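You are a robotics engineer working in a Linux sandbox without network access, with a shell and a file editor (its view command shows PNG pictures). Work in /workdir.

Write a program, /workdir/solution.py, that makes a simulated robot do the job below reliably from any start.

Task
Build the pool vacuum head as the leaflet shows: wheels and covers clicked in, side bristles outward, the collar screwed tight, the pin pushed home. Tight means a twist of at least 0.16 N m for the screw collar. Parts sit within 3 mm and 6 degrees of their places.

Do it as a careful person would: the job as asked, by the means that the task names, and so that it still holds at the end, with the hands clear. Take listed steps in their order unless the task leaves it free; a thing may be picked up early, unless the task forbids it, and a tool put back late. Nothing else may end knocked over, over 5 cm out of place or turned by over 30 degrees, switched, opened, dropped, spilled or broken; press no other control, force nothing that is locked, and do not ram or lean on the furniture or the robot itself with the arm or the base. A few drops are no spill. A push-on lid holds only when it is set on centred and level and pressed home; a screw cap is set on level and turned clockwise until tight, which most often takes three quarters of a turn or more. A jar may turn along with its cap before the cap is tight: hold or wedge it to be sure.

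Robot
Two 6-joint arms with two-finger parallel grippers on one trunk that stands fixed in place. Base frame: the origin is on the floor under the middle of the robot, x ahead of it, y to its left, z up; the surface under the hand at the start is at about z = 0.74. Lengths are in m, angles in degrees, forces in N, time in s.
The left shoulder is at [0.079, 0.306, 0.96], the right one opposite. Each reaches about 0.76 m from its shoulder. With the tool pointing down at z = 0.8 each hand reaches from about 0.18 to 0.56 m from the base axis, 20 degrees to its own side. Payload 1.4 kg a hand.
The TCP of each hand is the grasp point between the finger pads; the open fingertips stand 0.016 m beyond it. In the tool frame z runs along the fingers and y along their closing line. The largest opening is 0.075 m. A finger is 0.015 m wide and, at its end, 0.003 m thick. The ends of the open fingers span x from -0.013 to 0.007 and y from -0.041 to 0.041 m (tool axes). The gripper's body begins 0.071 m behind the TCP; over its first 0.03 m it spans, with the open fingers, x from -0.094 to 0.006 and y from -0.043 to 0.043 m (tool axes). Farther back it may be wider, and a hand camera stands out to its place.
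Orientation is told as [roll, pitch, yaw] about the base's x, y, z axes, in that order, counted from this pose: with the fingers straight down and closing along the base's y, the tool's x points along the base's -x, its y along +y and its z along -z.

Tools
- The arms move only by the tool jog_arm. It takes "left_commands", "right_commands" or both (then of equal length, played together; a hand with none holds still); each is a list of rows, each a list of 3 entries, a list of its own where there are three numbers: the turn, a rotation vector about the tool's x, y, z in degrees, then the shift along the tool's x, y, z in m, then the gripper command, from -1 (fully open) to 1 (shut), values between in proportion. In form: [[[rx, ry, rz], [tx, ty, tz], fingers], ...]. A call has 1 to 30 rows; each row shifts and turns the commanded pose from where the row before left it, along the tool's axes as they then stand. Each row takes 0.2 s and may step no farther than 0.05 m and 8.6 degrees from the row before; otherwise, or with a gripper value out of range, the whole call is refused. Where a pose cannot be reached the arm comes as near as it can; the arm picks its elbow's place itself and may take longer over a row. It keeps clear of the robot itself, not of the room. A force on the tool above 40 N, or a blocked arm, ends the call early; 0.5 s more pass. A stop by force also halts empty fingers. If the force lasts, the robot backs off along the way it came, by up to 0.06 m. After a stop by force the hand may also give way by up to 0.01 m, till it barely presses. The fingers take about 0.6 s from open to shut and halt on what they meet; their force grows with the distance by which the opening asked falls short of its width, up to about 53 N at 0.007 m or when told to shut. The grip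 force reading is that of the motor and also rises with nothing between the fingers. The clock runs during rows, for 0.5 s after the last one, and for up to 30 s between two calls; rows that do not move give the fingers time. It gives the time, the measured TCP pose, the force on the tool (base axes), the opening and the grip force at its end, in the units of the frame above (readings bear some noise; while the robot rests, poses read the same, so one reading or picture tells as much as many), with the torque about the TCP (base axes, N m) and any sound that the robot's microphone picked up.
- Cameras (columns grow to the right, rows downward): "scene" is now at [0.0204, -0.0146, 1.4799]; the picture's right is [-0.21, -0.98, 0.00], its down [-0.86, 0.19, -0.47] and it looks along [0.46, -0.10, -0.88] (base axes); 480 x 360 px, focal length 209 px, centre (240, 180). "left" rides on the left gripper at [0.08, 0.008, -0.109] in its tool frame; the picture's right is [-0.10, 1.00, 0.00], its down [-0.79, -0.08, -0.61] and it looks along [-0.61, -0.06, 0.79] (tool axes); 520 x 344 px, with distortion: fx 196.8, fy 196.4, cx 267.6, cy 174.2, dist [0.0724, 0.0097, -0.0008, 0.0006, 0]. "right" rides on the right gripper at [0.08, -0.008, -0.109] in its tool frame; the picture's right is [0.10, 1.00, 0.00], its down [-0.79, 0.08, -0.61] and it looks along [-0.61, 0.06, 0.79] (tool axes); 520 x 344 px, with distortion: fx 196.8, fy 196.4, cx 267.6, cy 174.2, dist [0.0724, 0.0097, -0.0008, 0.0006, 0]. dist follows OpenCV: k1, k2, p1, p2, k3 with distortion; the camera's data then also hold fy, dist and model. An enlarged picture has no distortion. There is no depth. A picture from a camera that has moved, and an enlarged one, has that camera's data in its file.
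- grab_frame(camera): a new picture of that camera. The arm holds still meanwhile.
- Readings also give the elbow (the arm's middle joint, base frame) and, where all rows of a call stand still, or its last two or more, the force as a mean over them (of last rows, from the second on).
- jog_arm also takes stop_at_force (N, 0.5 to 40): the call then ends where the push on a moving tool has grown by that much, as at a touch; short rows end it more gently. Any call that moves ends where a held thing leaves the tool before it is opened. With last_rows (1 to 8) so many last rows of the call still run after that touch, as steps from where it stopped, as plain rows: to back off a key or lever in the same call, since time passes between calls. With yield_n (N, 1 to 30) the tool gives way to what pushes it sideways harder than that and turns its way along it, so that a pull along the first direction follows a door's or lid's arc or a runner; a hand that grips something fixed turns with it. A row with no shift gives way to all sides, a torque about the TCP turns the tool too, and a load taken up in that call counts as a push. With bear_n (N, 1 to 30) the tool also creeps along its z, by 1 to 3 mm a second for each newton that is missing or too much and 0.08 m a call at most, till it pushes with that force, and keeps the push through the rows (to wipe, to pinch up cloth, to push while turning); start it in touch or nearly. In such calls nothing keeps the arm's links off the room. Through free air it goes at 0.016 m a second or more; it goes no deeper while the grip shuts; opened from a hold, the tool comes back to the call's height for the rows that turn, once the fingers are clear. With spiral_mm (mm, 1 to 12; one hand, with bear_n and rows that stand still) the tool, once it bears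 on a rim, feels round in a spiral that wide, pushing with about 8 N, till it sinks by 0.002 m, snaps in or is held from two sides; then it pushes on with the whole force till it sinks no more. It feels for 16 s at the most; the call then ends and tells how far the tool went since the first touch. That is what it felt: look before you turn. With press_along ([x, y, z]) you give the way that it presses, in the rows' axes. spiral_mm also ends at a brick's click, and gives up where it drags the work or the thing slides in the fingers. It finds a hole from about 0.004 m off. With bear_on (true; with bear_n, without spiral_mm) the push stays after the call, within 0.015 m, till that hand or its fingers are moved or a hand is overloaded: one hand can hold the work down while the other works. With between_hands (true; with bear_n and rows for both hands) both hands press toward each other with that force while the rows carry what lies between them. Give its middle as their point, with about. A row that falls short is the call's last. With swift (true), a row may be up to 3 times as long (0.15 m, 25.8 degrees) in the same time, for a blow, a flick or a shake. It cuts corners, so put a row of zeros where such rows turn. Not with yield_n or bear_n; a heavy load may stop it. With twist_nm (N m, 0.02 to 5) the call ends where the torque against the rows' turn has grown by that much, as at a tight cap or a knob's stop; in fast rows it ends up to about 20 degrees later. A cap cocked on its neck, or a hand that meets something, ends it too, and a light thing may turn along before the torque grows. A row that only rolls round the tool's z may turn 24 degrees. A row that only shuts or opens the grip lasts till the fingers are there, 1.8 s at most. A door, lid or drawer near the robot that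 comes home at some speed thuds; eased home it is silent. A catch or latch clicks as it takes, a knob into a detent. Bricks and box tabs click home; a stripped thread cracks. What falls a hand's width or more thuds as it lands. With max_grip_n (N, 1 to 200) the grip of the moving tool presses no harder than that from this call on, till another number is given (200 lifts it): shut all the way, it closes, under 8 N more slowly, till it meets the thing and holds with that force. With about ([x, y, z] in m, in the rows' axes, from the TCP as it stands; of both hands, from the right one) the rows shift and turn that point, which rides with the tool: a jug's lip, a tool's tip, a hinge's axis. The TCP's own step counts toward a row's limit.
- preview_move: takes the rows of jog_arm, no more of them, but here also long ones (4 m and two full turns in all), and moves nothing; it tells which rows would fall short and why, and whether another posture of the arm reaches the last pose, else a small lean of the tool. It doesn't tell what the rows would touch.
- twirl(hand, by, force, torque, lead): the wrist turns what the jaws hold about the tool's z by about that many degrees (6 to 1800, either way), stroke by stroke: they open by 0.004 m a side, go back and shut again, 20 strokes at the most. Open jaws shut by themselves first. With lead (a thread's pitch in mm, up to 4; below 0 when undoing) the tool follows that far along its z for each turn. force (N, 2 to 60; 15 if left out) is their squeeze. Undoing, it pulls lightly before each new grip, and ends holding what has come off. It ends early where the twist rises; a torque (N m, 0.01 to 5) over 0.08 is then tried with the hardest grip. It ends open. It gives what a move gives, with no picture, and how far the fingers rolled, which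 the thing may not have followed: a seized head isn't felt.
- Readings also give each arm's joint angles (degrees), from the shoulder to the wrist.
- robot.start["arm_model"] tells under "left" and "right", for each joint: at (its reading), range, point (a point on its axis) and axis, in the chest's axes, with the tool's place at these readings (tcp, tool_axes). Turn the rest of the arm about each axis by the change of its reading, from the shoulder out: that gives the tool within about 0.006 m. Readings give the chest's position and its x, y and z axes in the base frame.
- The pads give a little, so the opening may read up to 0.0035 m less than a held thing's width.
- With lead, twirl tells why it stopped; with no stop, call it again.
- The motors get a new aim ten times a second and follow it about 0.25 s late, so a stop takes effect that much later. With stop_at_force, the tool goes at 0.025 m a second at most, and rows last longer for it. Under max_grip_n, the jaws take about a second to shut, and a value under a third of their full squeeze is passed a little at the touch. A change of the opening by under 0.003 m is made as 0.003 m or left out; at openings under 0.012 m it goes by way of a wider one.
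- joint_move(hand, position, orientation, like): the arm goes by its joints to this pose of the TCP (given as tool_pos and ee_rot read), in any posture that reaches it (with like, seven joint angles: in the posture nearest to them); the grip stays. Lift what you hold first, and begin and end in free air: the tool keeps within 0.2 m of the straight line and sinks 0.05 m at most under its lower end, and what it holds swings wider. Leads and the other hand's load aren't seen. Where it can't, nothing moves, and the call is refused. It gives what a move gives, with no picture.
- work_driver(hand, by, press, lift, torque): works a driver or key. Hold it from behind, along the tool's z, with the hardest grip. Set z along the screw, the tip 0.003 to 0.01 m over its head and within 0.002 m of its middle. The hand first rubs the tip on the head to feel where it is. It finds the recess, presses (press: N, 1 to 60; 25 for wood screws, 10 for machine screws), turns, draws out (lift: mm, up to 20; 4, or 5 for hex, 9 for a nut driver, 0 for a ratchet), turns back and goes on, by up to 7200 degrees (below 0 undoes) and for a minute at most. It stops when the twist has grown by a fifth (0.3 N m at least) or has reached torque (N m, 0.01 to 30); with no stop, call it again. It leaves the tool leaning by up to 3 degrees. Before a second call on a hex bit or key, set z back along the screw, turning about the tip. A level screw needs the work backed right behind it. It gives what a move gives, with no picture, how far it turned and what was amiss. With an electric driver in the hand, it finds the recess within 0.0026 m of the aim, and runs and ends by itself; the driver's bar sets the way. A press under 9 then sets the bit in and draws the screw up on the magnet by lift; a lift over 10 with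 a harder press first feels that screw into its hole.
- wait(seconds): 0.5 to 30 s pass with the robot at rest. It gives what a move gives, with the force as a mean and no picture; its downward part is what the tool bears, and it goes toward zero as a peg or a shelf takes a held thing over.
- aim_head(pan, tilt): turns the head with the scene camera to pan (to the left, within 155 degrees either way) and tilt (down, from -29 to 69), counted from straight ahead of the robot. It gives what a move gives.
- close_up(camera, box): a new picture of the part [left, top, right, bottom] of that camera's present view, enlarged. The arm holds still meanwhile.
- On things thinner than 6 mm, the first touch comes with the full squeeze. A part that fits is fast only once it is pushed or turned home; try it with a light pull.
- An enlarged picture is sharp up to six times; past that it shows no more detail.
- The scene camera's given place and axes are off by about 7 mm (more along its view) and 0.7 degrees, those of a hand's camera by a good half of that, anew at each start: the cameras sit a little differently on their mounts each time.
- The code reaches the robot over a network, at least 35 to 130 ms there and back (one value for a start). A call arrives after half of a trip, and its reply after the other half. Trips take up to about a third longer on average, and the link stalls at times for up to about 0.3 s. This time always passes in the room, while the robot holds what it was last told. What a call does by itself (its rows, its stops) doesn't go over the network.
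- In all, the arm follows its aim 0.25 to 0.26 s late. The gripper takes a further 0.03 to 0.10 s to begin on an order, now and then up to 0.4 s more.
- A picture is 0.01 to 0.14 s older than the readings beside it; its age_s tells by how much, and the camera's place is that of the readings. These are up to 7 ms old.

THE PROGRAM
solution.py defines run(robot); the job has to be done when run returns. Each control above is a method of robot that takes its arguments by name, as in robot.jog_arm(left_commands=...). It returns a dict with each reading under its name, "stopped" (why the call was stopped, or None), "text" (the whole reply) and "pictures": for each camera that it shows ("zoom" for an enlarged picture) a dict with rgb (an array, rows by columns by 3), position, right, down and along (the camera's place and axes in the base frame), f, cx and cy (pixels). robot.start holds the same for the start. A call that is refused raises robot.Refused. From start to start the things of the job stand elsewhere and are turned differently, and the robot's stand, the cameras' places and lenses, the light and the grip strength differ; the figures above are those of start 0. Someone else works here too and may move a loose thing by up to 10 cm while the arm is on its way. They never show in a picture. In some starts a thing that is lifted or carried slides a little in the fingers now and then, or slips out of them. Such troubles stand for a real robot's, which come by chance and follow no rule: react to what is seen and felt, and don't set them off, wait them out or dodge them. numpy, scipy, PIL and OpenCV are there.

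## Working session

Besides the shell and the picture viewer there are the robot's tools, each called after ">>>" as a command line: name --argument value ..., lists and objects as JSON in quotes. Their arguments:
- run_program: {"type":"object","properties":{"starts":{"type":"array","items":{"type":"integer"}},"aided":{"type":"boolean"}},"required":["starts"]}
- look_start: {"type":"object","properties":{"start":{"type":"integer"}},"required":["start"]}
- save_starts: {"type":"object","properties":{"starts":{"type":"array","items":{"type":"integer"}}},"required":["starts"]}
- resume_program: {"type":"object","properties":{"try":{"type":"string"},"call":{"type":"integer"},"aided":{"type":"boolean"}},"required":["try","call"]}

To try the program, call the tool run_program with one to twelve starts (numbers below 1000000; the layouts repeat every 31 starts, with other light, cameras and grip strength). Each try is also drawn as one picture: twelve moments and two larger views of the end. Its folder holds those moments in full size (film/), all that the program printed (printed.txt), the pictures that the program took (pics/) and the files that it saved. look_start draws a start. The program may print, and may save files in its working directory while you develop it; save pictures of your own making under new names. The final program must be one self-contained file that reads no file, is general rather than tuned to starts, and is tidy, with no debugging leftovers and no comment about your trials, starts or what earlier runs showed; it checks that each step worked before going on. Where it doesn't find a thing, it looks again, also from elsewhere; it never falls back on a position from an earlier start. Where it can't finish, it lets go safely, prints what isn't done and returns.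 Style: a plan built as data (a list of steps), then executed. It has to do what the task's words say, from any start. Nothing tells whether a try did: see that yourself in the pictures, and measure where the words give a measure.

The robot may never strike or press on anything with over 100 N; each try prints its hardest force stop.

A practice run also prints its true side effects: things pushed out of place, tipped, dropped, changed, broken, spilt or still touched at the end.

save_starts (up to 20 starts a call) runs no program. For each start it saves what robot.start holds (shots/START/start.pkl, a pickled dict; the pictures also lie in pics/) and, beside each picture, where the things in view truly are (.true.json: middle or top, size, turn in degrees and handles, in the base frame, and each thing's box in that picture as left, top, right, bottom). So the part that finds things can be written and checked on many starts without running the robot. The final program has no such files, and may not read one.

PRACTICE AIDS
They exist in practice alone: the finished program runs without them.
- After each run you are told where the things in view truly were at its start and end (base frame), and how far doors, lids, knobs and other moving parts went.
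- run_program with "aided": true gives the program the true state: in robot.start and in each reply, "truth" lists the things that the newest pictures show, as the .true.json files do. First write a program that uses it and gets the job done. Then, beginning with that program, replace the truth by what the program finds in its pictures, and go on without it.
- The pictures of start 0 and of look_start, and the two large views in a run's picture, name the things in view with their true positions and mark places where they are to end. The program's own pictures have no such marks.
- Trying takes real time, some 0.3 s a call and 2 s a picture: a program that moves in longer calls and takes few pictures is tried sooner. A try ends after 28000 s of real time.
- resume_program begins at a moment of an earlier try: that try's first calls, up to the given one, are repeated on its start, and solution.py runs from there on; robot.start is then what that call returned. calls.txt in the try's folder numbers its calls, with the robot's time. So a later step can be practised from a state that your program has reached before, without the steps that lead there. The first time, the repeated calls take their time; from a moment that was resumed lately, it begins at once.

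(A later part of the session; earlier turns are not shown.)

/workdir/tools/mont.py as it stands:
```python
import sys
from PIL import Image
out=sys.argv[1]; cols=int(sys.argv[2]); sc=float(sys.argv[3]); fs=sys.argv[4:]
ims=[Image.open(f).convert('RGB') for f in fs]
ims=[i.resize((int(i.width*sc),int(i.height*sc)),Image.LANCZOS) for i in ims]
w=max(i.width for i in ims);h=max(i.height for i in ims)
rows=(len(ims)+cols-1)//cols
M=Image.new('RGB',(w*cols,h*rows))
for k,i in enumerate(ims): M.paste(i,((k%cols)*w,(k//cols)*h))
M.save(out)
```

```bash
cd /workdir; grep -v -E '^(left_|right_|chest|head pan|time:)' runs/003_start0/printed.txt | sed "s/right_//g; s/'//g" | cut -c1-420 | head -70; cat runs/003_start0/calls.txt | cut -c1-150 | head -8
```

```text
--- zero real 0.45 pics [] stopped None
   {time: 0.8, tool_pos: [0.3084, -0.2501, 0.9931], ee_rot: [0.3, -0.6, 0.4], wrist_force: [0.4, -0.8, 0.1], mean force: [0.41, -0.23, 0.3], moment: [0.03, -0.04, 0.01], gripper_width: 0.0751, grasp_force: 0.0, joint angles: [9.6, 4.7, 0.0, 96.6, 78.0, 89.8, 9.2], elbow: [0.1011, -0.2928, 1.2229], "right joints allow a turn about the tools z of": [110.0, -130.0]}
right joints allow a turn about the tools z of: [110.0, -130.0]
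--- zero real 0.43 pics [] stopped None
   {time: 1.6, tool_pos: [0.3084, -0.2501, 0.9931], ee_rot: [0.3, -0.6, 0.4], wrist_force: [-1.3, 0.3, -0.1], mean force: [0.32, 0.22, 0.43], moment: [0.01, -0.03, 0.02], gripper_width: 0.0751, grasp_force: 0.1, joint angles: [9.6, 4.7, 0.0, 96.6, 78.0, 89.8, 9.2], elbow: [0.1011, -0.2928, 1.2229], "right joints allow a turn about the tools z of": [110.0, -130.0]}
--- zero real 0.51 pics [] stopped None
   {time: 2.4, tool_pos: [0.3084, -0.2501, 0.9931], ee_rot: [0.3, -0.6, 0.4], wrist_force: [0.1, 0.0, 0.2], mean force: [0.39, -0.25, -0.22], moment: [0.0, -0.01, 0.04], gripper_width: 0.0751, grasp_force: 0.0, joint angles: [9.6, 4.7, 0.0, 96.6, 78.0, 89.8, 9.2], elbow: [0.1011, -0.2928, 1.2229], "right joints allow a turn about the tools z of": [110.0, -130.0]}
--- move real 0.74 pics [] stopped None
   {time: 3.8, tool_pos: [0.3067, -0.1525, 0.9042], ee_rot: [0.4, 0.0, 1.9], wrist_force: [1.4, -0.2, 2.6], moment: [-0.07, 0.16, 0.1], gripper_width: 0.0751, grasp_force: 0.1, joint angles: [26.9, 14.1, 0.0, 106.2, 59.6, 89.6, 25.1], elbow: [0.135, -0.262, 1.2161], "right joints allow a turn about the tools z of": [90.0, -150.0]}
--- zero real 0.42 pics [] stopped None
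   {time: 4.6, tool_pos: [0.3098, -0.1501, 0.9036], ee_rot: [0.8, -0.7, 1.0], wrist_force: [1.5, -0.2, 3.2], mean force: [1.18, -1.02, 3.55], moment: [-0.02, 0.17, 0.1], gripper_width: 0.0751, grasp_force: 0.0, joint angles: [26.9, 14.1, 0.0, 106.2, 58.7, 89.6, 26.0], elbow: [0.135, -0.262, 1.2161], "right joints allow a turn about the tools z of": [90.0, -150.0]}
--- wait real 1.30 pics [] stopped None
   {time: 7.2, tool_pos: [0.3096, -0.15, 0.9033], ee_rot: [0.7, -0.7, 1.0], wrist_force: [0.2, -0.8, 3.6], mean force: [1.03, -0.97, 3.4], moment: [-0.06, 0.19, 0.12], gripper_width: 0.0751, grasp_force: 0.0, joint angles: [27.0, 14.1, 0.0, 106.3, 58.7, 89.6, 26.0], elbow: [0.135, -0.262, 1.2161]}
--- 1mm real 0.70 pics [] stopped None
   {time: 8.0, tool_pos: [0.31, -0.1499, 0.9031], ee_rot: [0.8, -0.8, 1.0], wrist_force: [1.0, 0.3, 3.5], moment: [-0.01, 0.15, 0.1], gripper_width: 0.0751, grasp_force: 0.0, joint angles: [27.0, 14.1, 0.0, 106.3, 58.6, 89.6, 26.0], elbow: [0.135, -0.262, 1.2161], "right joints allow a turn about the tools z of": [90.0, -150.0]}
--- 1mm real 0.44 pics [] stopped None
   {time: 8.8, tool_pos: [0.3088, -0.1507, 0.9018], ee_rot: [0.7, -0.6, 1.0], wrist_force: [2.2, -0.2, 3.4], moment: [-0.03, 0.14, 0.08], gripper_width: 0.0751, grasp_force: 0.1, joint angles: [27.0, 14.1, 0.0, 106.6, 58.4, 89.6, 26.0], elbow: [0.135, -0.262, 1.2161], "right joints allow a turn about the tools z of": [90.0, -150.0]}
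--- 1mm real 0.44 pics [] stopped None
   {time: 9.6, tool_pos: [0.3084, -0.1514, 0.9009], ee_rot: [0.6, -0.5, 0.8], wrist_force: [1.5, 1.1, 3.1], moment: [0.01, 0.16, 0.04], gripper_width: 0.0751, grasp_force: 0.1, joint angles: [26.8, 14.1, 0.0, 106.9, 58.3, 89.6, 26.0], elbow: [0.135, -0.262, 1.2161], "right joints allow a turn about the tools z of": [90.0, -150.0]}
--- 1mm real 0.44 pics [] stopped None
   {time: 10.4, tool_pos: [0.3083, -0.1517, 0.9002], ee_rot: [0.7, -0.5, 0.8], wrist_force: [2.2, 1.0, 2.6], moment: [-0.05, 0.15, 0.05], gripper_width: 0.0751, grasp_force: 0.1, joint angles: [26.8, 14.1, 0.0, 107.0, 58.1, 89.6, 26.0], elbow: [0.135, -0.262, 1.2161], "right joints allow a turn about the tools z of": [90.0, -150.0]}
--- 1mm real 0.44 pics [] stopped None
   {time: 11.2, tool_pos: [0.3077, -0.1526, 0.8993], ee_rot: [0.6, -0.3, 0.7], wrist_force: [2.2, 1.8, 3.1], moment: [-0.01, 0.17, 0.0], gripper_width: 0.0751, grasp_force: 0.1, joint angles: [26.7, 14.1, 0.0, 107.3, 58.1, 89.6, 26.0], elbow: [0.135, -0.262, 1.2161], "right joints allow a turn about the tools z of": [90.0, -150.0]}
--- 1mm real 0.44 pics [] stopped None
   {time: 12.0, tool_pos: [0.3073, -0.1529, 0.899], ee_rot: [0.5, -0.3, 0.7], wrist_force: [2.6, 1.9, 2.4], moment: [0.01, 0.14, -0.02], gripper_width: 0.0751, grasp_force: 0.1, joint angles: [26.7, 14.1, 0.0, 107.3, 58.1, 89.6, 26.0], elbow: [0.135, -0.262, 1.2161], "right joints allow a turn about the tools z of": [90.0, -150.0]}
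--- 1mm real 0.44 pics [] stopped None
   {time: 12.8, tool_pos: [0.3063, -0.1538, 0.8978], ee_rot: [0.4, -0.1, 0.7], wrist_force: [2.9, 2.3, 2.7], moment: [0.0, 0.16, -0.02], gripper_width: 0.0751, grasp_force: 0.0, joint angles: [26.6, 14.1, 0.0, 107.7, 57.9, 89.6, 25.9], elbow: [0.135, -0.262, 1.2161], "right joints allow a turn about the tools z of": [90.0, -150.0]}
--- 1mm real 0.71 pics [] stopped None
   {time: 13.6, tool_pos: [0.3063, -0.1539, 0.8977], ee_rot: [0.4, -0.1, 0.7], wrist_force: [2.6, 3.1, 1.7], moment: [-0.03, 0.16, 0.0], gripper_width: 0.0751, grasp_force: 0.0, joint angles: [26.6, 14.1, 0.0, 107.7, 57.9, 89.6, 25.9], elbow: [0.135, -0.262, 1.2161], "right joints allow a turn about the tools z of": [90.0, -150.0]}
--- grab real 0.56 pics [right] stopped None
   {}
taken
--- zoom real 0.46 pics [zoom] stopped None
   {}
2.06 times; it has an f, cx and cy of its own
{position: array([ 0.2264, -0.1633,  1.0057]), right: array([-0.1088,  0.9941,  0.0057]), down: array([0.7848, 0.0823, 0.6143]), along: array([ 0.6102,  0.0713, -0.7891]), f: 406.1, cx: 274.5, cy: 340.8, age_s: 0.096, rgb: (347, 520, 3)}
--- zoom real 0.38 pics [zoom] stopped None
   {}
1.06 times; it has an f, cx and cy of its own
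{position: array([ 0.2264, -0.1633,  1.0057]), right: array([-0.1088,  0.9941,  0.0057]), down: array([0.7848, 0.0823, 0.6143]), along: array([ 0.6102,  0.0713, -0.7891]), f: 208.8, cx: 262.8, cy: 174.9, age_s: 0.106, rgb: (347, 520, 3)}
{stopped: None, text: right hand would fall short: row 1 (row 1: joint 4 at its end (1 is at the shoulder); short by 0.21 m and 0.0 degrees; no clear posture reaches the last pose from here), right hand would fall short: row 1 (row 1: joint 4 at its end (1 is at the shoulder); short by 0.21 m and 0.0 degrees; no clear posture reaches the last pose from here), pictures: {}} 0.1264362335205078
--- jm real 0.63 pics [] stopped None
   {time: 15.2, tool_pos: [0.3499, -0.1378, 0.9014], ee_rot: [-0.5, -2.0, 54.9], wrist_force: [-7.3, -4.8, -2.6], moment: [0.14, -0.09, -0.1], gripper_width: 0.0751, grasp_force: 0.1, joint angles: [32.0, 22.1, 0.0, 95.8, 60.0, 89.7, -22.8], elbow: [0.1611, -0.237, 1.205]}
--- shut real 0.62 pics [] stopped None
   {time: 16.4, tool_pos: [0.3503, -0.1407, 0.9008], ee_rot: [-0.2, -1.1, 58.9], wrist_force: [-5.9, -3.6, -2.0], mean force: [-6.63, -5.07, -1.8], moment: [0.06, -0.03, -0.08], gripper_width: 0.0, grasp_force: 40.9, joint angles: [32.1, 22.5, 0.0, 95.6, 60.8, 89.7, -26.8], elbow: [0.162, -0.236, 1.2038], "right joints allow a turn about the tools z of": [150.0, -90.0]}
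--- head real 0.65 pics [] stopped None
   {time: 17.6, tool_pos: [0.3504, -0.1406, 0.9009], ee_rot: [-0.2, -1.1, 58.9], wrist_force: [-5.4, -4.5, -2.4], moment: [0.07, -0.07, -0.07], gripper_width: 0.0, grasp_force: 40.6, joint angles: [32.1, 22.5, 0.0, 95.6, 60.8, 89.7, -26.9], elbow: [0.162, -0.236, 1.2038]}
1 0.8 s jog_arm
2 1.6 s jog_arm
3 2.4 s jog_arm
4 3.8 s jog_arm
5 4.6 s jog_arm
6 7.2 s wait
7 8.0 s jog_arm
8 8.8 s jog_arm
```

```bash
cd /workdir; mkdir -p dev; cat > dev/base.py <<'EOF'
import pickle, time
import numpy as np
from scipy.spatial.transform import Rotation as Rot

DOWN = np.diag([-1.0, 1.0, -1.0])
JOINTS = [0, 1, 3, 4, 5, 6]

def rotv(v):
    v = np.asarray(v, float); a = np.linalg.norm(v)
    K = np.array([[0, -v[2], v[1]], [v[2], 0, -v[0]], [-v[1], v[0], 0]])
    if a < 1e-9: return np.eye(3) + K
    return np.eye(3) + np.sin(a) / a * K + (1 - np.cos(a)) / a ** 2 * K @ K
def logr(R): return Rot.from_matrix(R).as_rotvec()
def pose(p=(0,0,0), R=None):
    T = np.eye(4); T[:3, 3] = p
    if R is not None: T[:3, :3] = R
    return T
def inv(T): return pose(-T[:3, :3].T @ T[:3, 3], T[:3, :3].T)
def rpy(r): return Rot.from_euler('xyz', r, degrees=True).as_matrix() @ DOWN
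def to_rpy(R): return Rot.from_matrix(R @ DOWN).as_euler('xyz', degrees=True)

class Chain:
    def __init__(s, m, chest):
        s.q0 = np.radians(np.array(m['at'])[JOINTS]); s.lim = np.radians(np.array(m['range'])[JOINTS])
        s.pt = np.array(m['point'])[JOINTS] + chest
        ax = np.array(m['axis'])[JOINTS]; s.ax = ax / np.linalg.norm(ax, axis=1)[:, None]
        s.T0 = pose(np.array(m['tcp']) + chest, Rot.from_matrix(np.array(m['tool_axes']).T).as_matrix())
    def fk(s, q, jac=False):
        T = np.eye(4); A = []; P = []
        for i in range(6):
            A.append(T[:3, :3] @ s.ax[i]); P.append(T[:3, :3] @ s.pt[i] + T[:3, 3])
            R = rotv(s.ax[i] * (q[i] - s.q0[i])); T = T @ pose(s.pt[i] - R @ s.pt[i], R)
        T = T @ s.T0
        if not jac: return T
        A = np.array(A)
        return T, np.vstack([np.cross(A, T[:3, 3] - np.array(P)).T, A.T])
    def ik(s, T, q, it=40):
        q = np.array(q, float)
        for _ in range(it):
            F, J = s.fk(q, True)
            e = np.r_[T[:3, 3] - F[:3, 3], logr(T[:3, :3] @ F[:3, :3].T)]
            if np.abs(e).max() < 1e-6: return q, True
            d = np.linalg.solve(J.T @ J + 1e-6 * np.eye(6), J.T @ e)
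            q = q + d * min(1, 0.4 / np.abs(d).max())
        return q, False

class Arm:
    def __init__(s, robot, side):
        s.robot = robot; s.side = side; st = robot.start
        s.chain = Chain(st['arm_model'][side], np.array(st['chest position']))
        s.take(st); s.cmd = s.T.copy(); s.grip = -1.0
    def take(s, r):
        s.r = r; k = s.side + '_'
        s.T = pose(r[k + 'tool_pos'], rpy(r[k + 'ee_rot'])); s.q = np.radians(np.array(r[k + 'joint angles'])[JOINTS])
        s.width = r[k + 'gripper_width']; s.F = np.array(r[k + 'wrist_force']); s.M = np.array(r[k + 'moment'])
    def rows(s, A, B, step=0.03, turn=7.0, nmin=1):
        v = logr(A[:3, :3].T @ B[:3, :3]); d = B[:3, 3] - A[:3, 3]
        n = int(max(nmin, np.ceil(np.linalg.norm(d) / step), np.ceil(np.degrees(np.linalg.norm(v)) / turn)))
        return [[np.degrees(v / n).tolist(), ((A[:3, :3] @ rotv(v * i / n)).T @ d / n).tolist(), s.grip] for i in range(n)]
    def run(s, rows, **kw):
        for i in range(0, len(rows), 30):
            r = s.robot.jog_arm(**{s.side + '_commands': rows[i:i + 30]}, **kw); s.take(r)
            if r['stopped']: print('STOP', r['stopped']); break
        return r
    def still(s, n=1): return [[[0, 0, 0], [0, 0, 0], s.grip]] * n
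    def go(s, *Ts, rest=2, **kw):
        rows = []
        for T in Ts: rows += s.rows(s.cmd, T, **kw); s.cmd = T.copy()
        return s.run(rows + s.still(rest))
    def jm(s, T):
        r = s.robot.joint_move(hand=s.side, position=T[:3, 3].tolist(), orientation=to_rpy(T[:3, :3]).tolist()); s.take(r); s.cmd = T.copy(); return r
def campose(p): return pose(p['position'], Rot.from_matrix(np.array([p['right'], p['down'], p['along']]).T).as_matrix())
def proj(p, X):
    c = (np.atleast_2d(X) - p['position']) @ campose(p)[:3, :3]
    x = c[:, :2] / c[:, 2:]
    if 'dist' in p:
        k1, k2, p1, p2, k3 = p['dist']; r2 = (x ** 2).sum(1)[:, None]; a, b = x[:, :1], x[:, 1:]
        x = x * (1 + k1 * r2 + k2 * r2 ** 2) + np.c_[2 * p1 * a * b + p2 * (r2 + 2 * a * a), p1 * (r2 + 2 * b * b) + 2 * p2 * a * b]
    return x * [p['f'], p.get('fy', p['f'])] + [p['cx'], p['cy']]
EOF
cat > dev/x1.py <<'EOF'
def run(robot):
    L, R = Arm(robot,'left'), Arm(robot,'right'); log=[]
    rng=np.random.default_rng(1)
    deck=np.array([t for t in robot.start['truth'] if 'deck' in t['name']][0]['centre']); deck[2]=0.755
    def shot(a, tag, zooms=()):
        p=robot.grab_frame(camera=a.side)['pictures'][a.side]
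        e=dict(tag=tag, side=a.side, cmd=a.cmd.copy(), r={k:v for k,v in a.r.items() if k not in('pictures','truth','text')}, pic=p, z=[])
        for X,h in zooms:
            u=proj(p,X)[0]; d=np.linalg.norm(X-p['position']); w=max(44,h/d*197)
            u=np.clip(u,[w,w*0.66],[520-w,344-w*.66])
            try: e['z'].append(robot.close_up(camera=a.side,box=[int(u[0]-w),int(u[1]-w*.66),int(u[0]+w),int(u[1]+w*.66)])['pictures']['zoom'])
            except robot.Refused as ex: print(ex)
        log.append(e)
    for a,sg in ((R,-1),(L,1)):
        home=a.cmd.copy()
        for i in range(24):
            for _ in range(200):
                yaw=rng.uniform(-100,100); 
                Rm=rpy([rng.uniform(-15,15),rng.uniform(-20,15),yaw])
                tgt=deck+[0,rng.uniform(-.13,.13),0]
                p=tgt-Rm@np.array([-0.61,0,0.79])*rng.uniform(0.02,0.12)-Rm@np.array([0.0,0,0.0]); p[2]=rng.uniform(0.84,0.89)
                T=pose(p,Rm); q,ok=a.chain.ik(T,a.q)
                if ok and (q>a.chain.lim[:,0]+.1).all() and (q<a.chain.lim[:,1]-.1).all() and q[2]>0 and p[0]<deck[0]+0.06 and abs(q[2])<2.6 and q[2]>.5: break
            else: continue
            a.go(T,rest=3)
            shot(a,'deck',[(tgt,0.06),(deck+[0.03,0,0.02],0.06)])
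        a.go(pose(a.cmd[:3,3]+[0,0,.06],a.cmd[:3,:3]),pose([0.25,sg*0.4,0.97],DOWN))
    pickle.dump(dict(log=log,start=robot.start),open('log.pkl','wb'))
EOF
cat dev/base.py dev/x1.py > solution.py
```

```text
(no output)
```

>>> run_program --starts '[13]' --aided true

```text
start 13: the program ran to its end; ended at 156 s after 194 calls; force stops 0; side effects: none; picture: runs/004_start13/film.png
truly, at the start (base frame, m): vacuum head deck middle [0.346, 0.0, 0.771], turned -90.0 degrees; ballast weight middle [0.389, 0.338, 0.748], turned 8.0 degrees; ballast weight middle [0.316, 0.453, 0.748], turned -61.0 degrees; ballast weight middle [0.614, 0.289, 0.748], turned -42.0 degrees; ballast weight middle [0.555, 0.432, 0.748], turned 41.0 degrees; side brush middle [0.59, -0.488, 0.752], turned -91.0 degrees; slip ring middle [0.495, 0.14, 0.756], turned -88.0 degrees; hose swivel middle [0.536, 0.066, 0.769], turned -97.0 degrees; pole fork middle [0.474, -0.183, 0.802], turned -104.0 degrees; fork pin middle [0.361, -0.444, 0.748], turned 15.0 degrees; vacuum wheel middle [0.456, 0.424, 0.76], turned 164.0 degrees; weight cover middle [0.426, -0.274, 0.748], turned -4.0 degrees; vacuum wheel middle [0.216, 0.425, 0.76], turned 139.0 degrees; weight cover middle [0.268, -0.463, 0.748], turned 164.0 degrees; vacuum wheel middle [0.442, 0.208, 0.76], turned -140.0 degrees; weight cover middle [0.287, -0.289, 0.748], turned -153.0 degrees
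truly, at the end (base frame, m): vacuum head deck middle [0.346, 0.0, 0.771], turned -90.0 degrees; ballast weight middle [0.389, 0.338, 0.748], turned 8.0 degrees; ballast weight middle [0.316, 0.453, 0.748], turned -61.0 degrees; ballast weight middle [0.614, 0.289, 0.748], turned -42.0 degrees; ballast weight middle [0.555, 0.432, 0.748], turned 41.0 degrees; slip ring middle [0.495, 0.14, 0.756], turned -88.0 degrees; hose swivel middle [0.536, 0.066, 0.769], turned -97.0 degrees; pole fork middle [0.474, -0.183, 0.802], turned -104.0 degrees; fork pin middle [0.361, -0.444, 0.748], turned 15.0 degrees; vacuum wheel middle [0.456, 0.424, 0.76], turned 164.0 degrees; weight cover middle [0.426, -0.274, 0.748], turned -4.0 degrees; vacuum wheel middle [0.216, 0.425, 0.76], turned 139.0 degrees; weight cover middle [0.268, -0.463, 0.748], turned 164.0 degrees; vacuum wheel middle [0.442, 0.208, 0.76], turned -140.0 degrees; weight cover middle [0.287, -0.289, 0.748], turned -153.0 degrees; vacuum wheel middle [0.554, 0.221, 0.76], turned -29.0 degrees
```

```bash
cd /workdir; ls runs/004_start13 | head; cat runs/004_start13/printed.txt; P=runs/004_start13/pics; ls $P | wc -l; ls $P | sed -n 7,18p; python3 tools/mont.py tmp/a.png 3 1 $(ls $P/*zoom.png | sed -n '1,12p')
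```

```text
calls.txt
film
film.png
log.pkl
pics
printed.txt
solution.py
294
002_right.json
002_right.png
003_zoom.json
003_zoom.png
004_zoom.json
004_zoom.png
007_right.json
007_right.png
008_zoom.json
008_zoom.png
009_zoom.json
009_zoom.png
```

View /workdir/tmp/a.png

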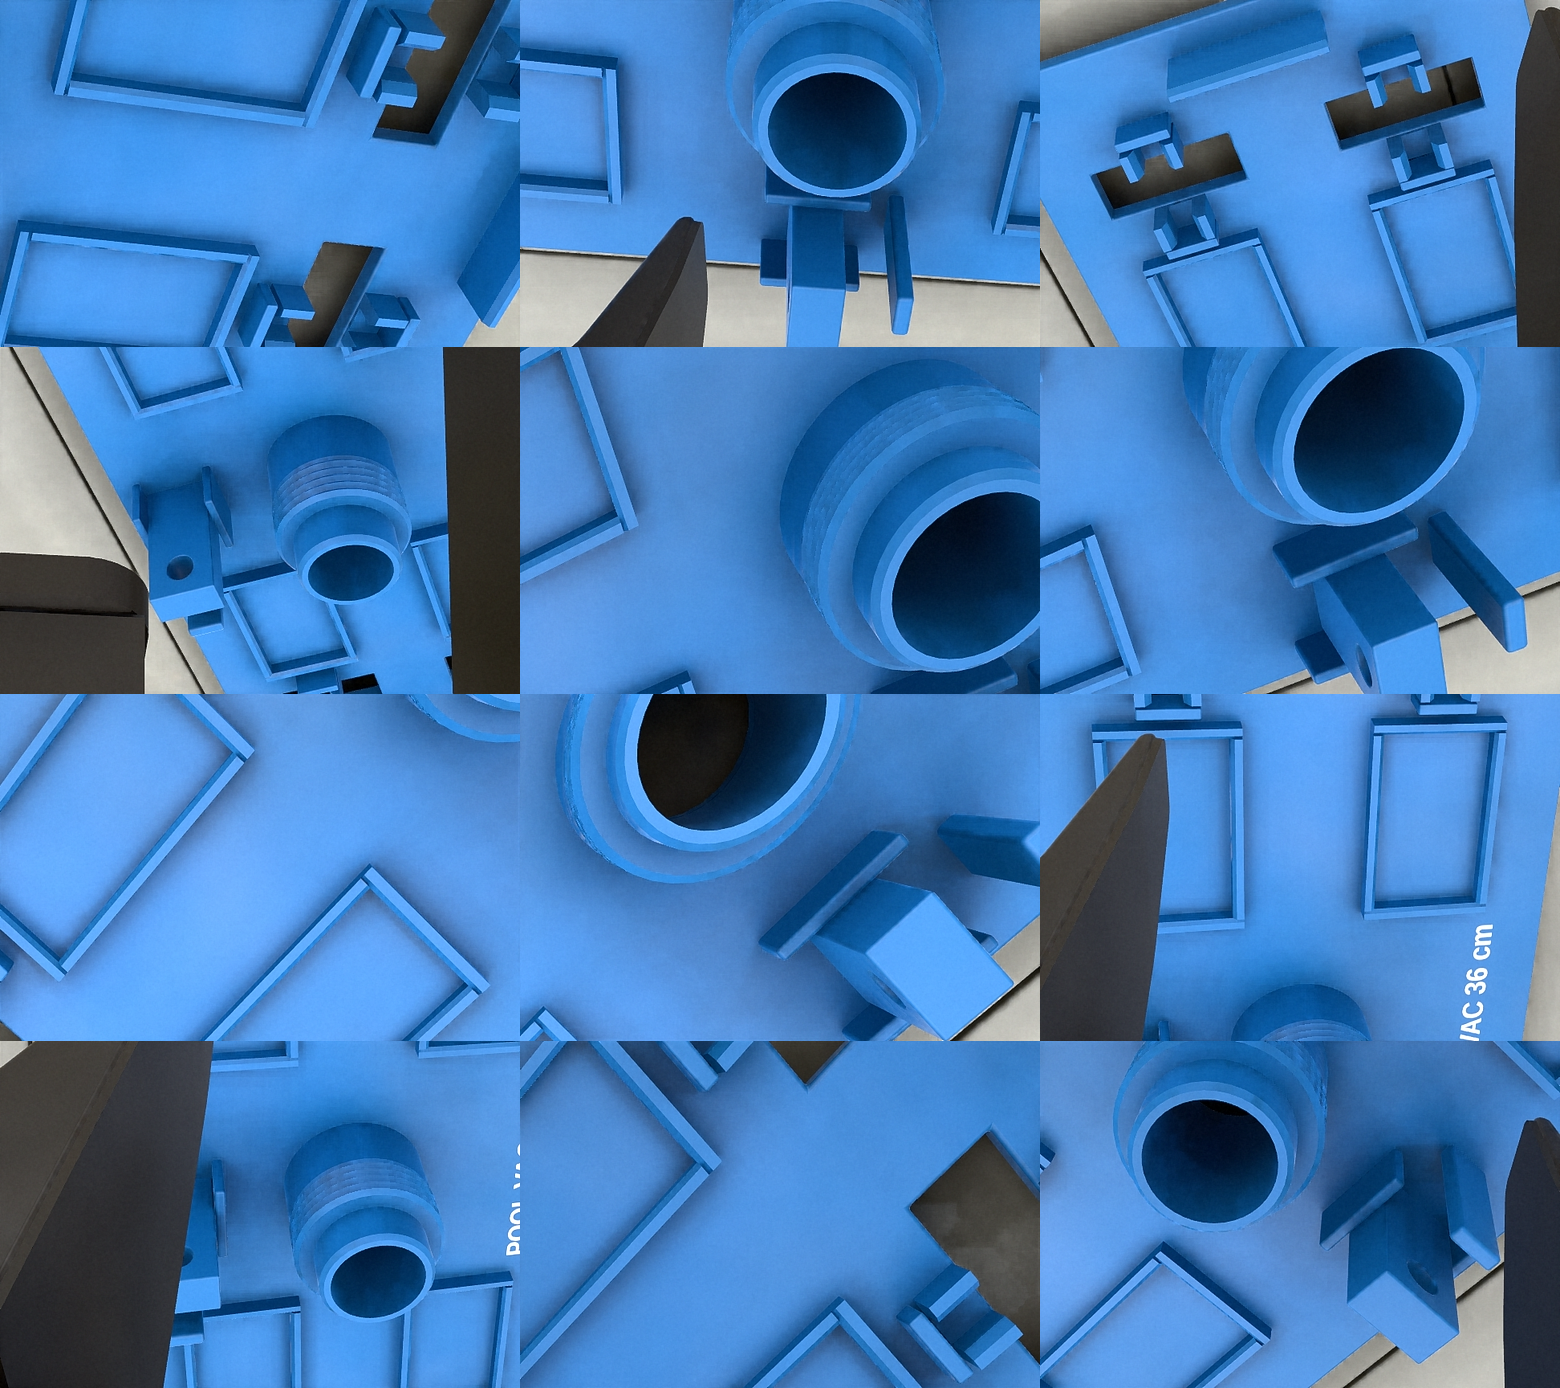

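```bash
cd /workdir; P=runs/004_start13/pics; python3 tools/mont.py tmp/a.png 3 1 $(ls $P/*right.png | sed -n '2,7p') $(ls $P/*left.png | sed -n '2,4p'); python3 - <<'EOF'
import sys; sys.path.insert(0,'dev')
from base import *
np.set_printoptions(precision=2,suppress=True,linewidth=200)
D=pickle.load(open('runs/004_start13/log.pkl','rb')); st=D['start']
ch={s:Chain(st['arm_model'][s],np.array(st['chest position'])) for s in('left','right')}
for e in D['log'][::2]:
    s=e['side']; r=e['r']; T=pose(r[s+'_tool_pos'],rpy(r[s+'_ee_rot'])); q=np.radians(np.array(r[s+'_joint angles'])[JOINTS])
    F=ch[s].fk(q); qc,_=ch[s].ik(e['cmd'],q); qm,_=ch[s].ik(T,q)
    X=inv(T)@campose(e['pic'])
    print(s[0],'fk err',(F[:3,3]-T[:3,3])*1e3,'cmd-meas',(e['cmd'][:3,3]-T[:3,3])*1e3,'dq',np.degrees(qc-qm),'cam',X[:3,3]*1e3)
print(X)
EOF
```

```text
r fk err [-0.03  0.01 -0.06] cmd-meas [  2.21  86.65 -46.13] dq [  7.68  11.37  -5.85 -12.77   3.6    6.79] cam [  79.97   -7.34 -108.24]
r fk err [-0.01  0.    0.07] cmd-meas [  6.79  86.76 -49.54] dq [ 10.22   9.67  -0.96 -15.48   1.84   9.63] cam [  80.23   -7.54 -108.92]
r fk err [-0.33 -0.02  0.16] cmd-meas [ -2.04  80.73 -45.5 ] dq [  9.55   2.51   3.98 -16.31  -2.34   6.76] cam [  80.09   -8.15 -108.85]
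r fk err [ 0.2  -0.14  0.09] cmd-meas [  2.59  74.36 -56.35] dq [ 11.39   2.97   8.09 -18.86  -1.57   9.6 ] cam [  79.98   -8.34 -108.53]
r fk err [-0.14 -0.08  0.26] cmd-meas [  3.76  81.76 -50.86] dq [ 10.01   8.2   -1.98 -12.77  -0.2    9.55] cam [  79.74   -7.82 -108.78]
r fk err [-0.49 -0.3  -0.12] cmd-meas [  0.34  84.65 -54.99] dq [  9.19   9.19  -4.42 -10.4   -3.16   6.43] cam [  79.76   -8.08 -108.51]
r fk err [-0.46  0.09 -0.04] cmd-meas [  0.26  80.15 -54.  ] dq [  9.56  10.45  -2.26 -12.84   1.53   8.93] cam [  79.55   -7.76 -108.49]
r fk err [-0.17  0.18 -0.09] cmd-meas [  4.49  82.05 -43.97] dq [  9.81   7.83   0.42 -17.15   2.56   7.2 ] cam [  80.03   -7.87 -108.54]
r fk err [-0.23  0.14 -0.18] cmd-meas [  8.93  85.77 -35.52] dq [  8.01  12.58 -12.93  -3.82  -0.7  -20.5 ] cam [  79.97   -8.5  -108.51]
r fk err [-0.08  0.08 -0.23] cmd-meas [ 47.28  66.71 -41.35] dq [  1.92  16.09  -5.75 -19.55  -1.67 -13.31] cam [  79.81   -6.98 -108.37]
r fk err [ 0.01 -0.47 -0.44] cmd-meas [108.12 107.04 -47.02] dq [ -3.88  27.93 -34.16 -14.73 -11.05 -91.62] cam [  79.93   -7.67 -108.47]
r fk err [-0.34 -0.3  -0.16] cmd-meas [170.73   5.56 -43.35] dq [-18.44  -0.08   9.03 -38.5   13.83 -39.1 ] cam [  80.33   -7.1  -108.61]
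l fk err [-0.08  0.15  0.11] cmd-meas [-0.98  1.97 -8.32] dq [ 0.38  0.89  1.15 -1.32  0.82 -0.95] cam [  79.81    7.95 -108.64]
l fk err [-0.08  0.1   0.09] cmd-meas [ 11.85 -62.35  24.81] dq [  2.35  16.06 -31.73  32.09 -10.15   0.85] cam [  80.12    7.34 -108.67]
l fk err [-0.03 -0.04 -0.21] cmd-meas [  9.39 -62.02  17.32] dq [  3.14  19.02 -33.16  31.42  -8.49   0.56] cam [  80.      7.74 -108.43]
l fk err [-0.51 -0.18 -0.16] cmd-meas [  3.9  -78.54  17.49] dq [  2.67  19.65 -37.86  31.65  -8.98   3.85] cam [  80.48    7.51 -108.63]
l fk err [-0.55  0.03 -0.13] cmd-meas [  4.18 -69.26  30.69] dq [  3.92  15.18 -32.73  34.56  -8.13   4.08] cam [  80.53    8.23 -108.87]
l fk err [-0.03 -0.23  0.06] cmd-meas [ 14.21 -72.98  40.47] dq [  0.72  20.02 -36.4   29.81  -9.95  -0.52] cam [  80.53    7.53 -108.87]
l fk err [-0.35 -0.08 -0.21] cmd-meas [ 13.65 -82.86  34.69] dq [  3.21  20.2  -38.76  30.23 -10.13  -0.06] cam [  79.94    7.55 -108.52]
l fk err [-0.39 -0.03 -0.24] cmd-meas [ -1.82 -79.42   5.34] dq [  5.26  24.73 -41.77  33.07  -8.36   1.78] cam [  80.25    8.2  -108.47]
l fk err [-0.14 -0.11  0.08] cmd-meas [ -47.36 -100.68   28.35] dq [ 19.91   1.56 -11.6   20.9    7.1   35.49] cam [  80.18    8.09 -108.49]
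l fk err [ 0.27 -0.3   0.26] cmd-meas [-74.74 -99.58  35.78] dq [ 24.67   2.47 -19.23  35.28  11.28  36.3 ] cam [  79.95    7.46 -108.81]
l fk err [-0.19 -0.28 -0.23] cmd-meas [ -39.39 -107.7    32.62] dq [ 24.37   3.34 -18.36  27.23  10.56  39.15] cam [  80.02    8.04 -108.69]
l fk err [-0.13  0.    0.02] cmd-meas [ -22.61 -101.14   11.59] dq [  8.58  29.31 -47.6   37.2   -5.3   24.68] cam [  80.      7.5  -108.87]
[[-0.1  -0.79 -0.61  0.08]
 [ 1.   -0.08 -0.06  0.01]
 [ 0.   -0.61  0.79 -0.11]
 [ 0.    0.    0.    1.  ]]
```

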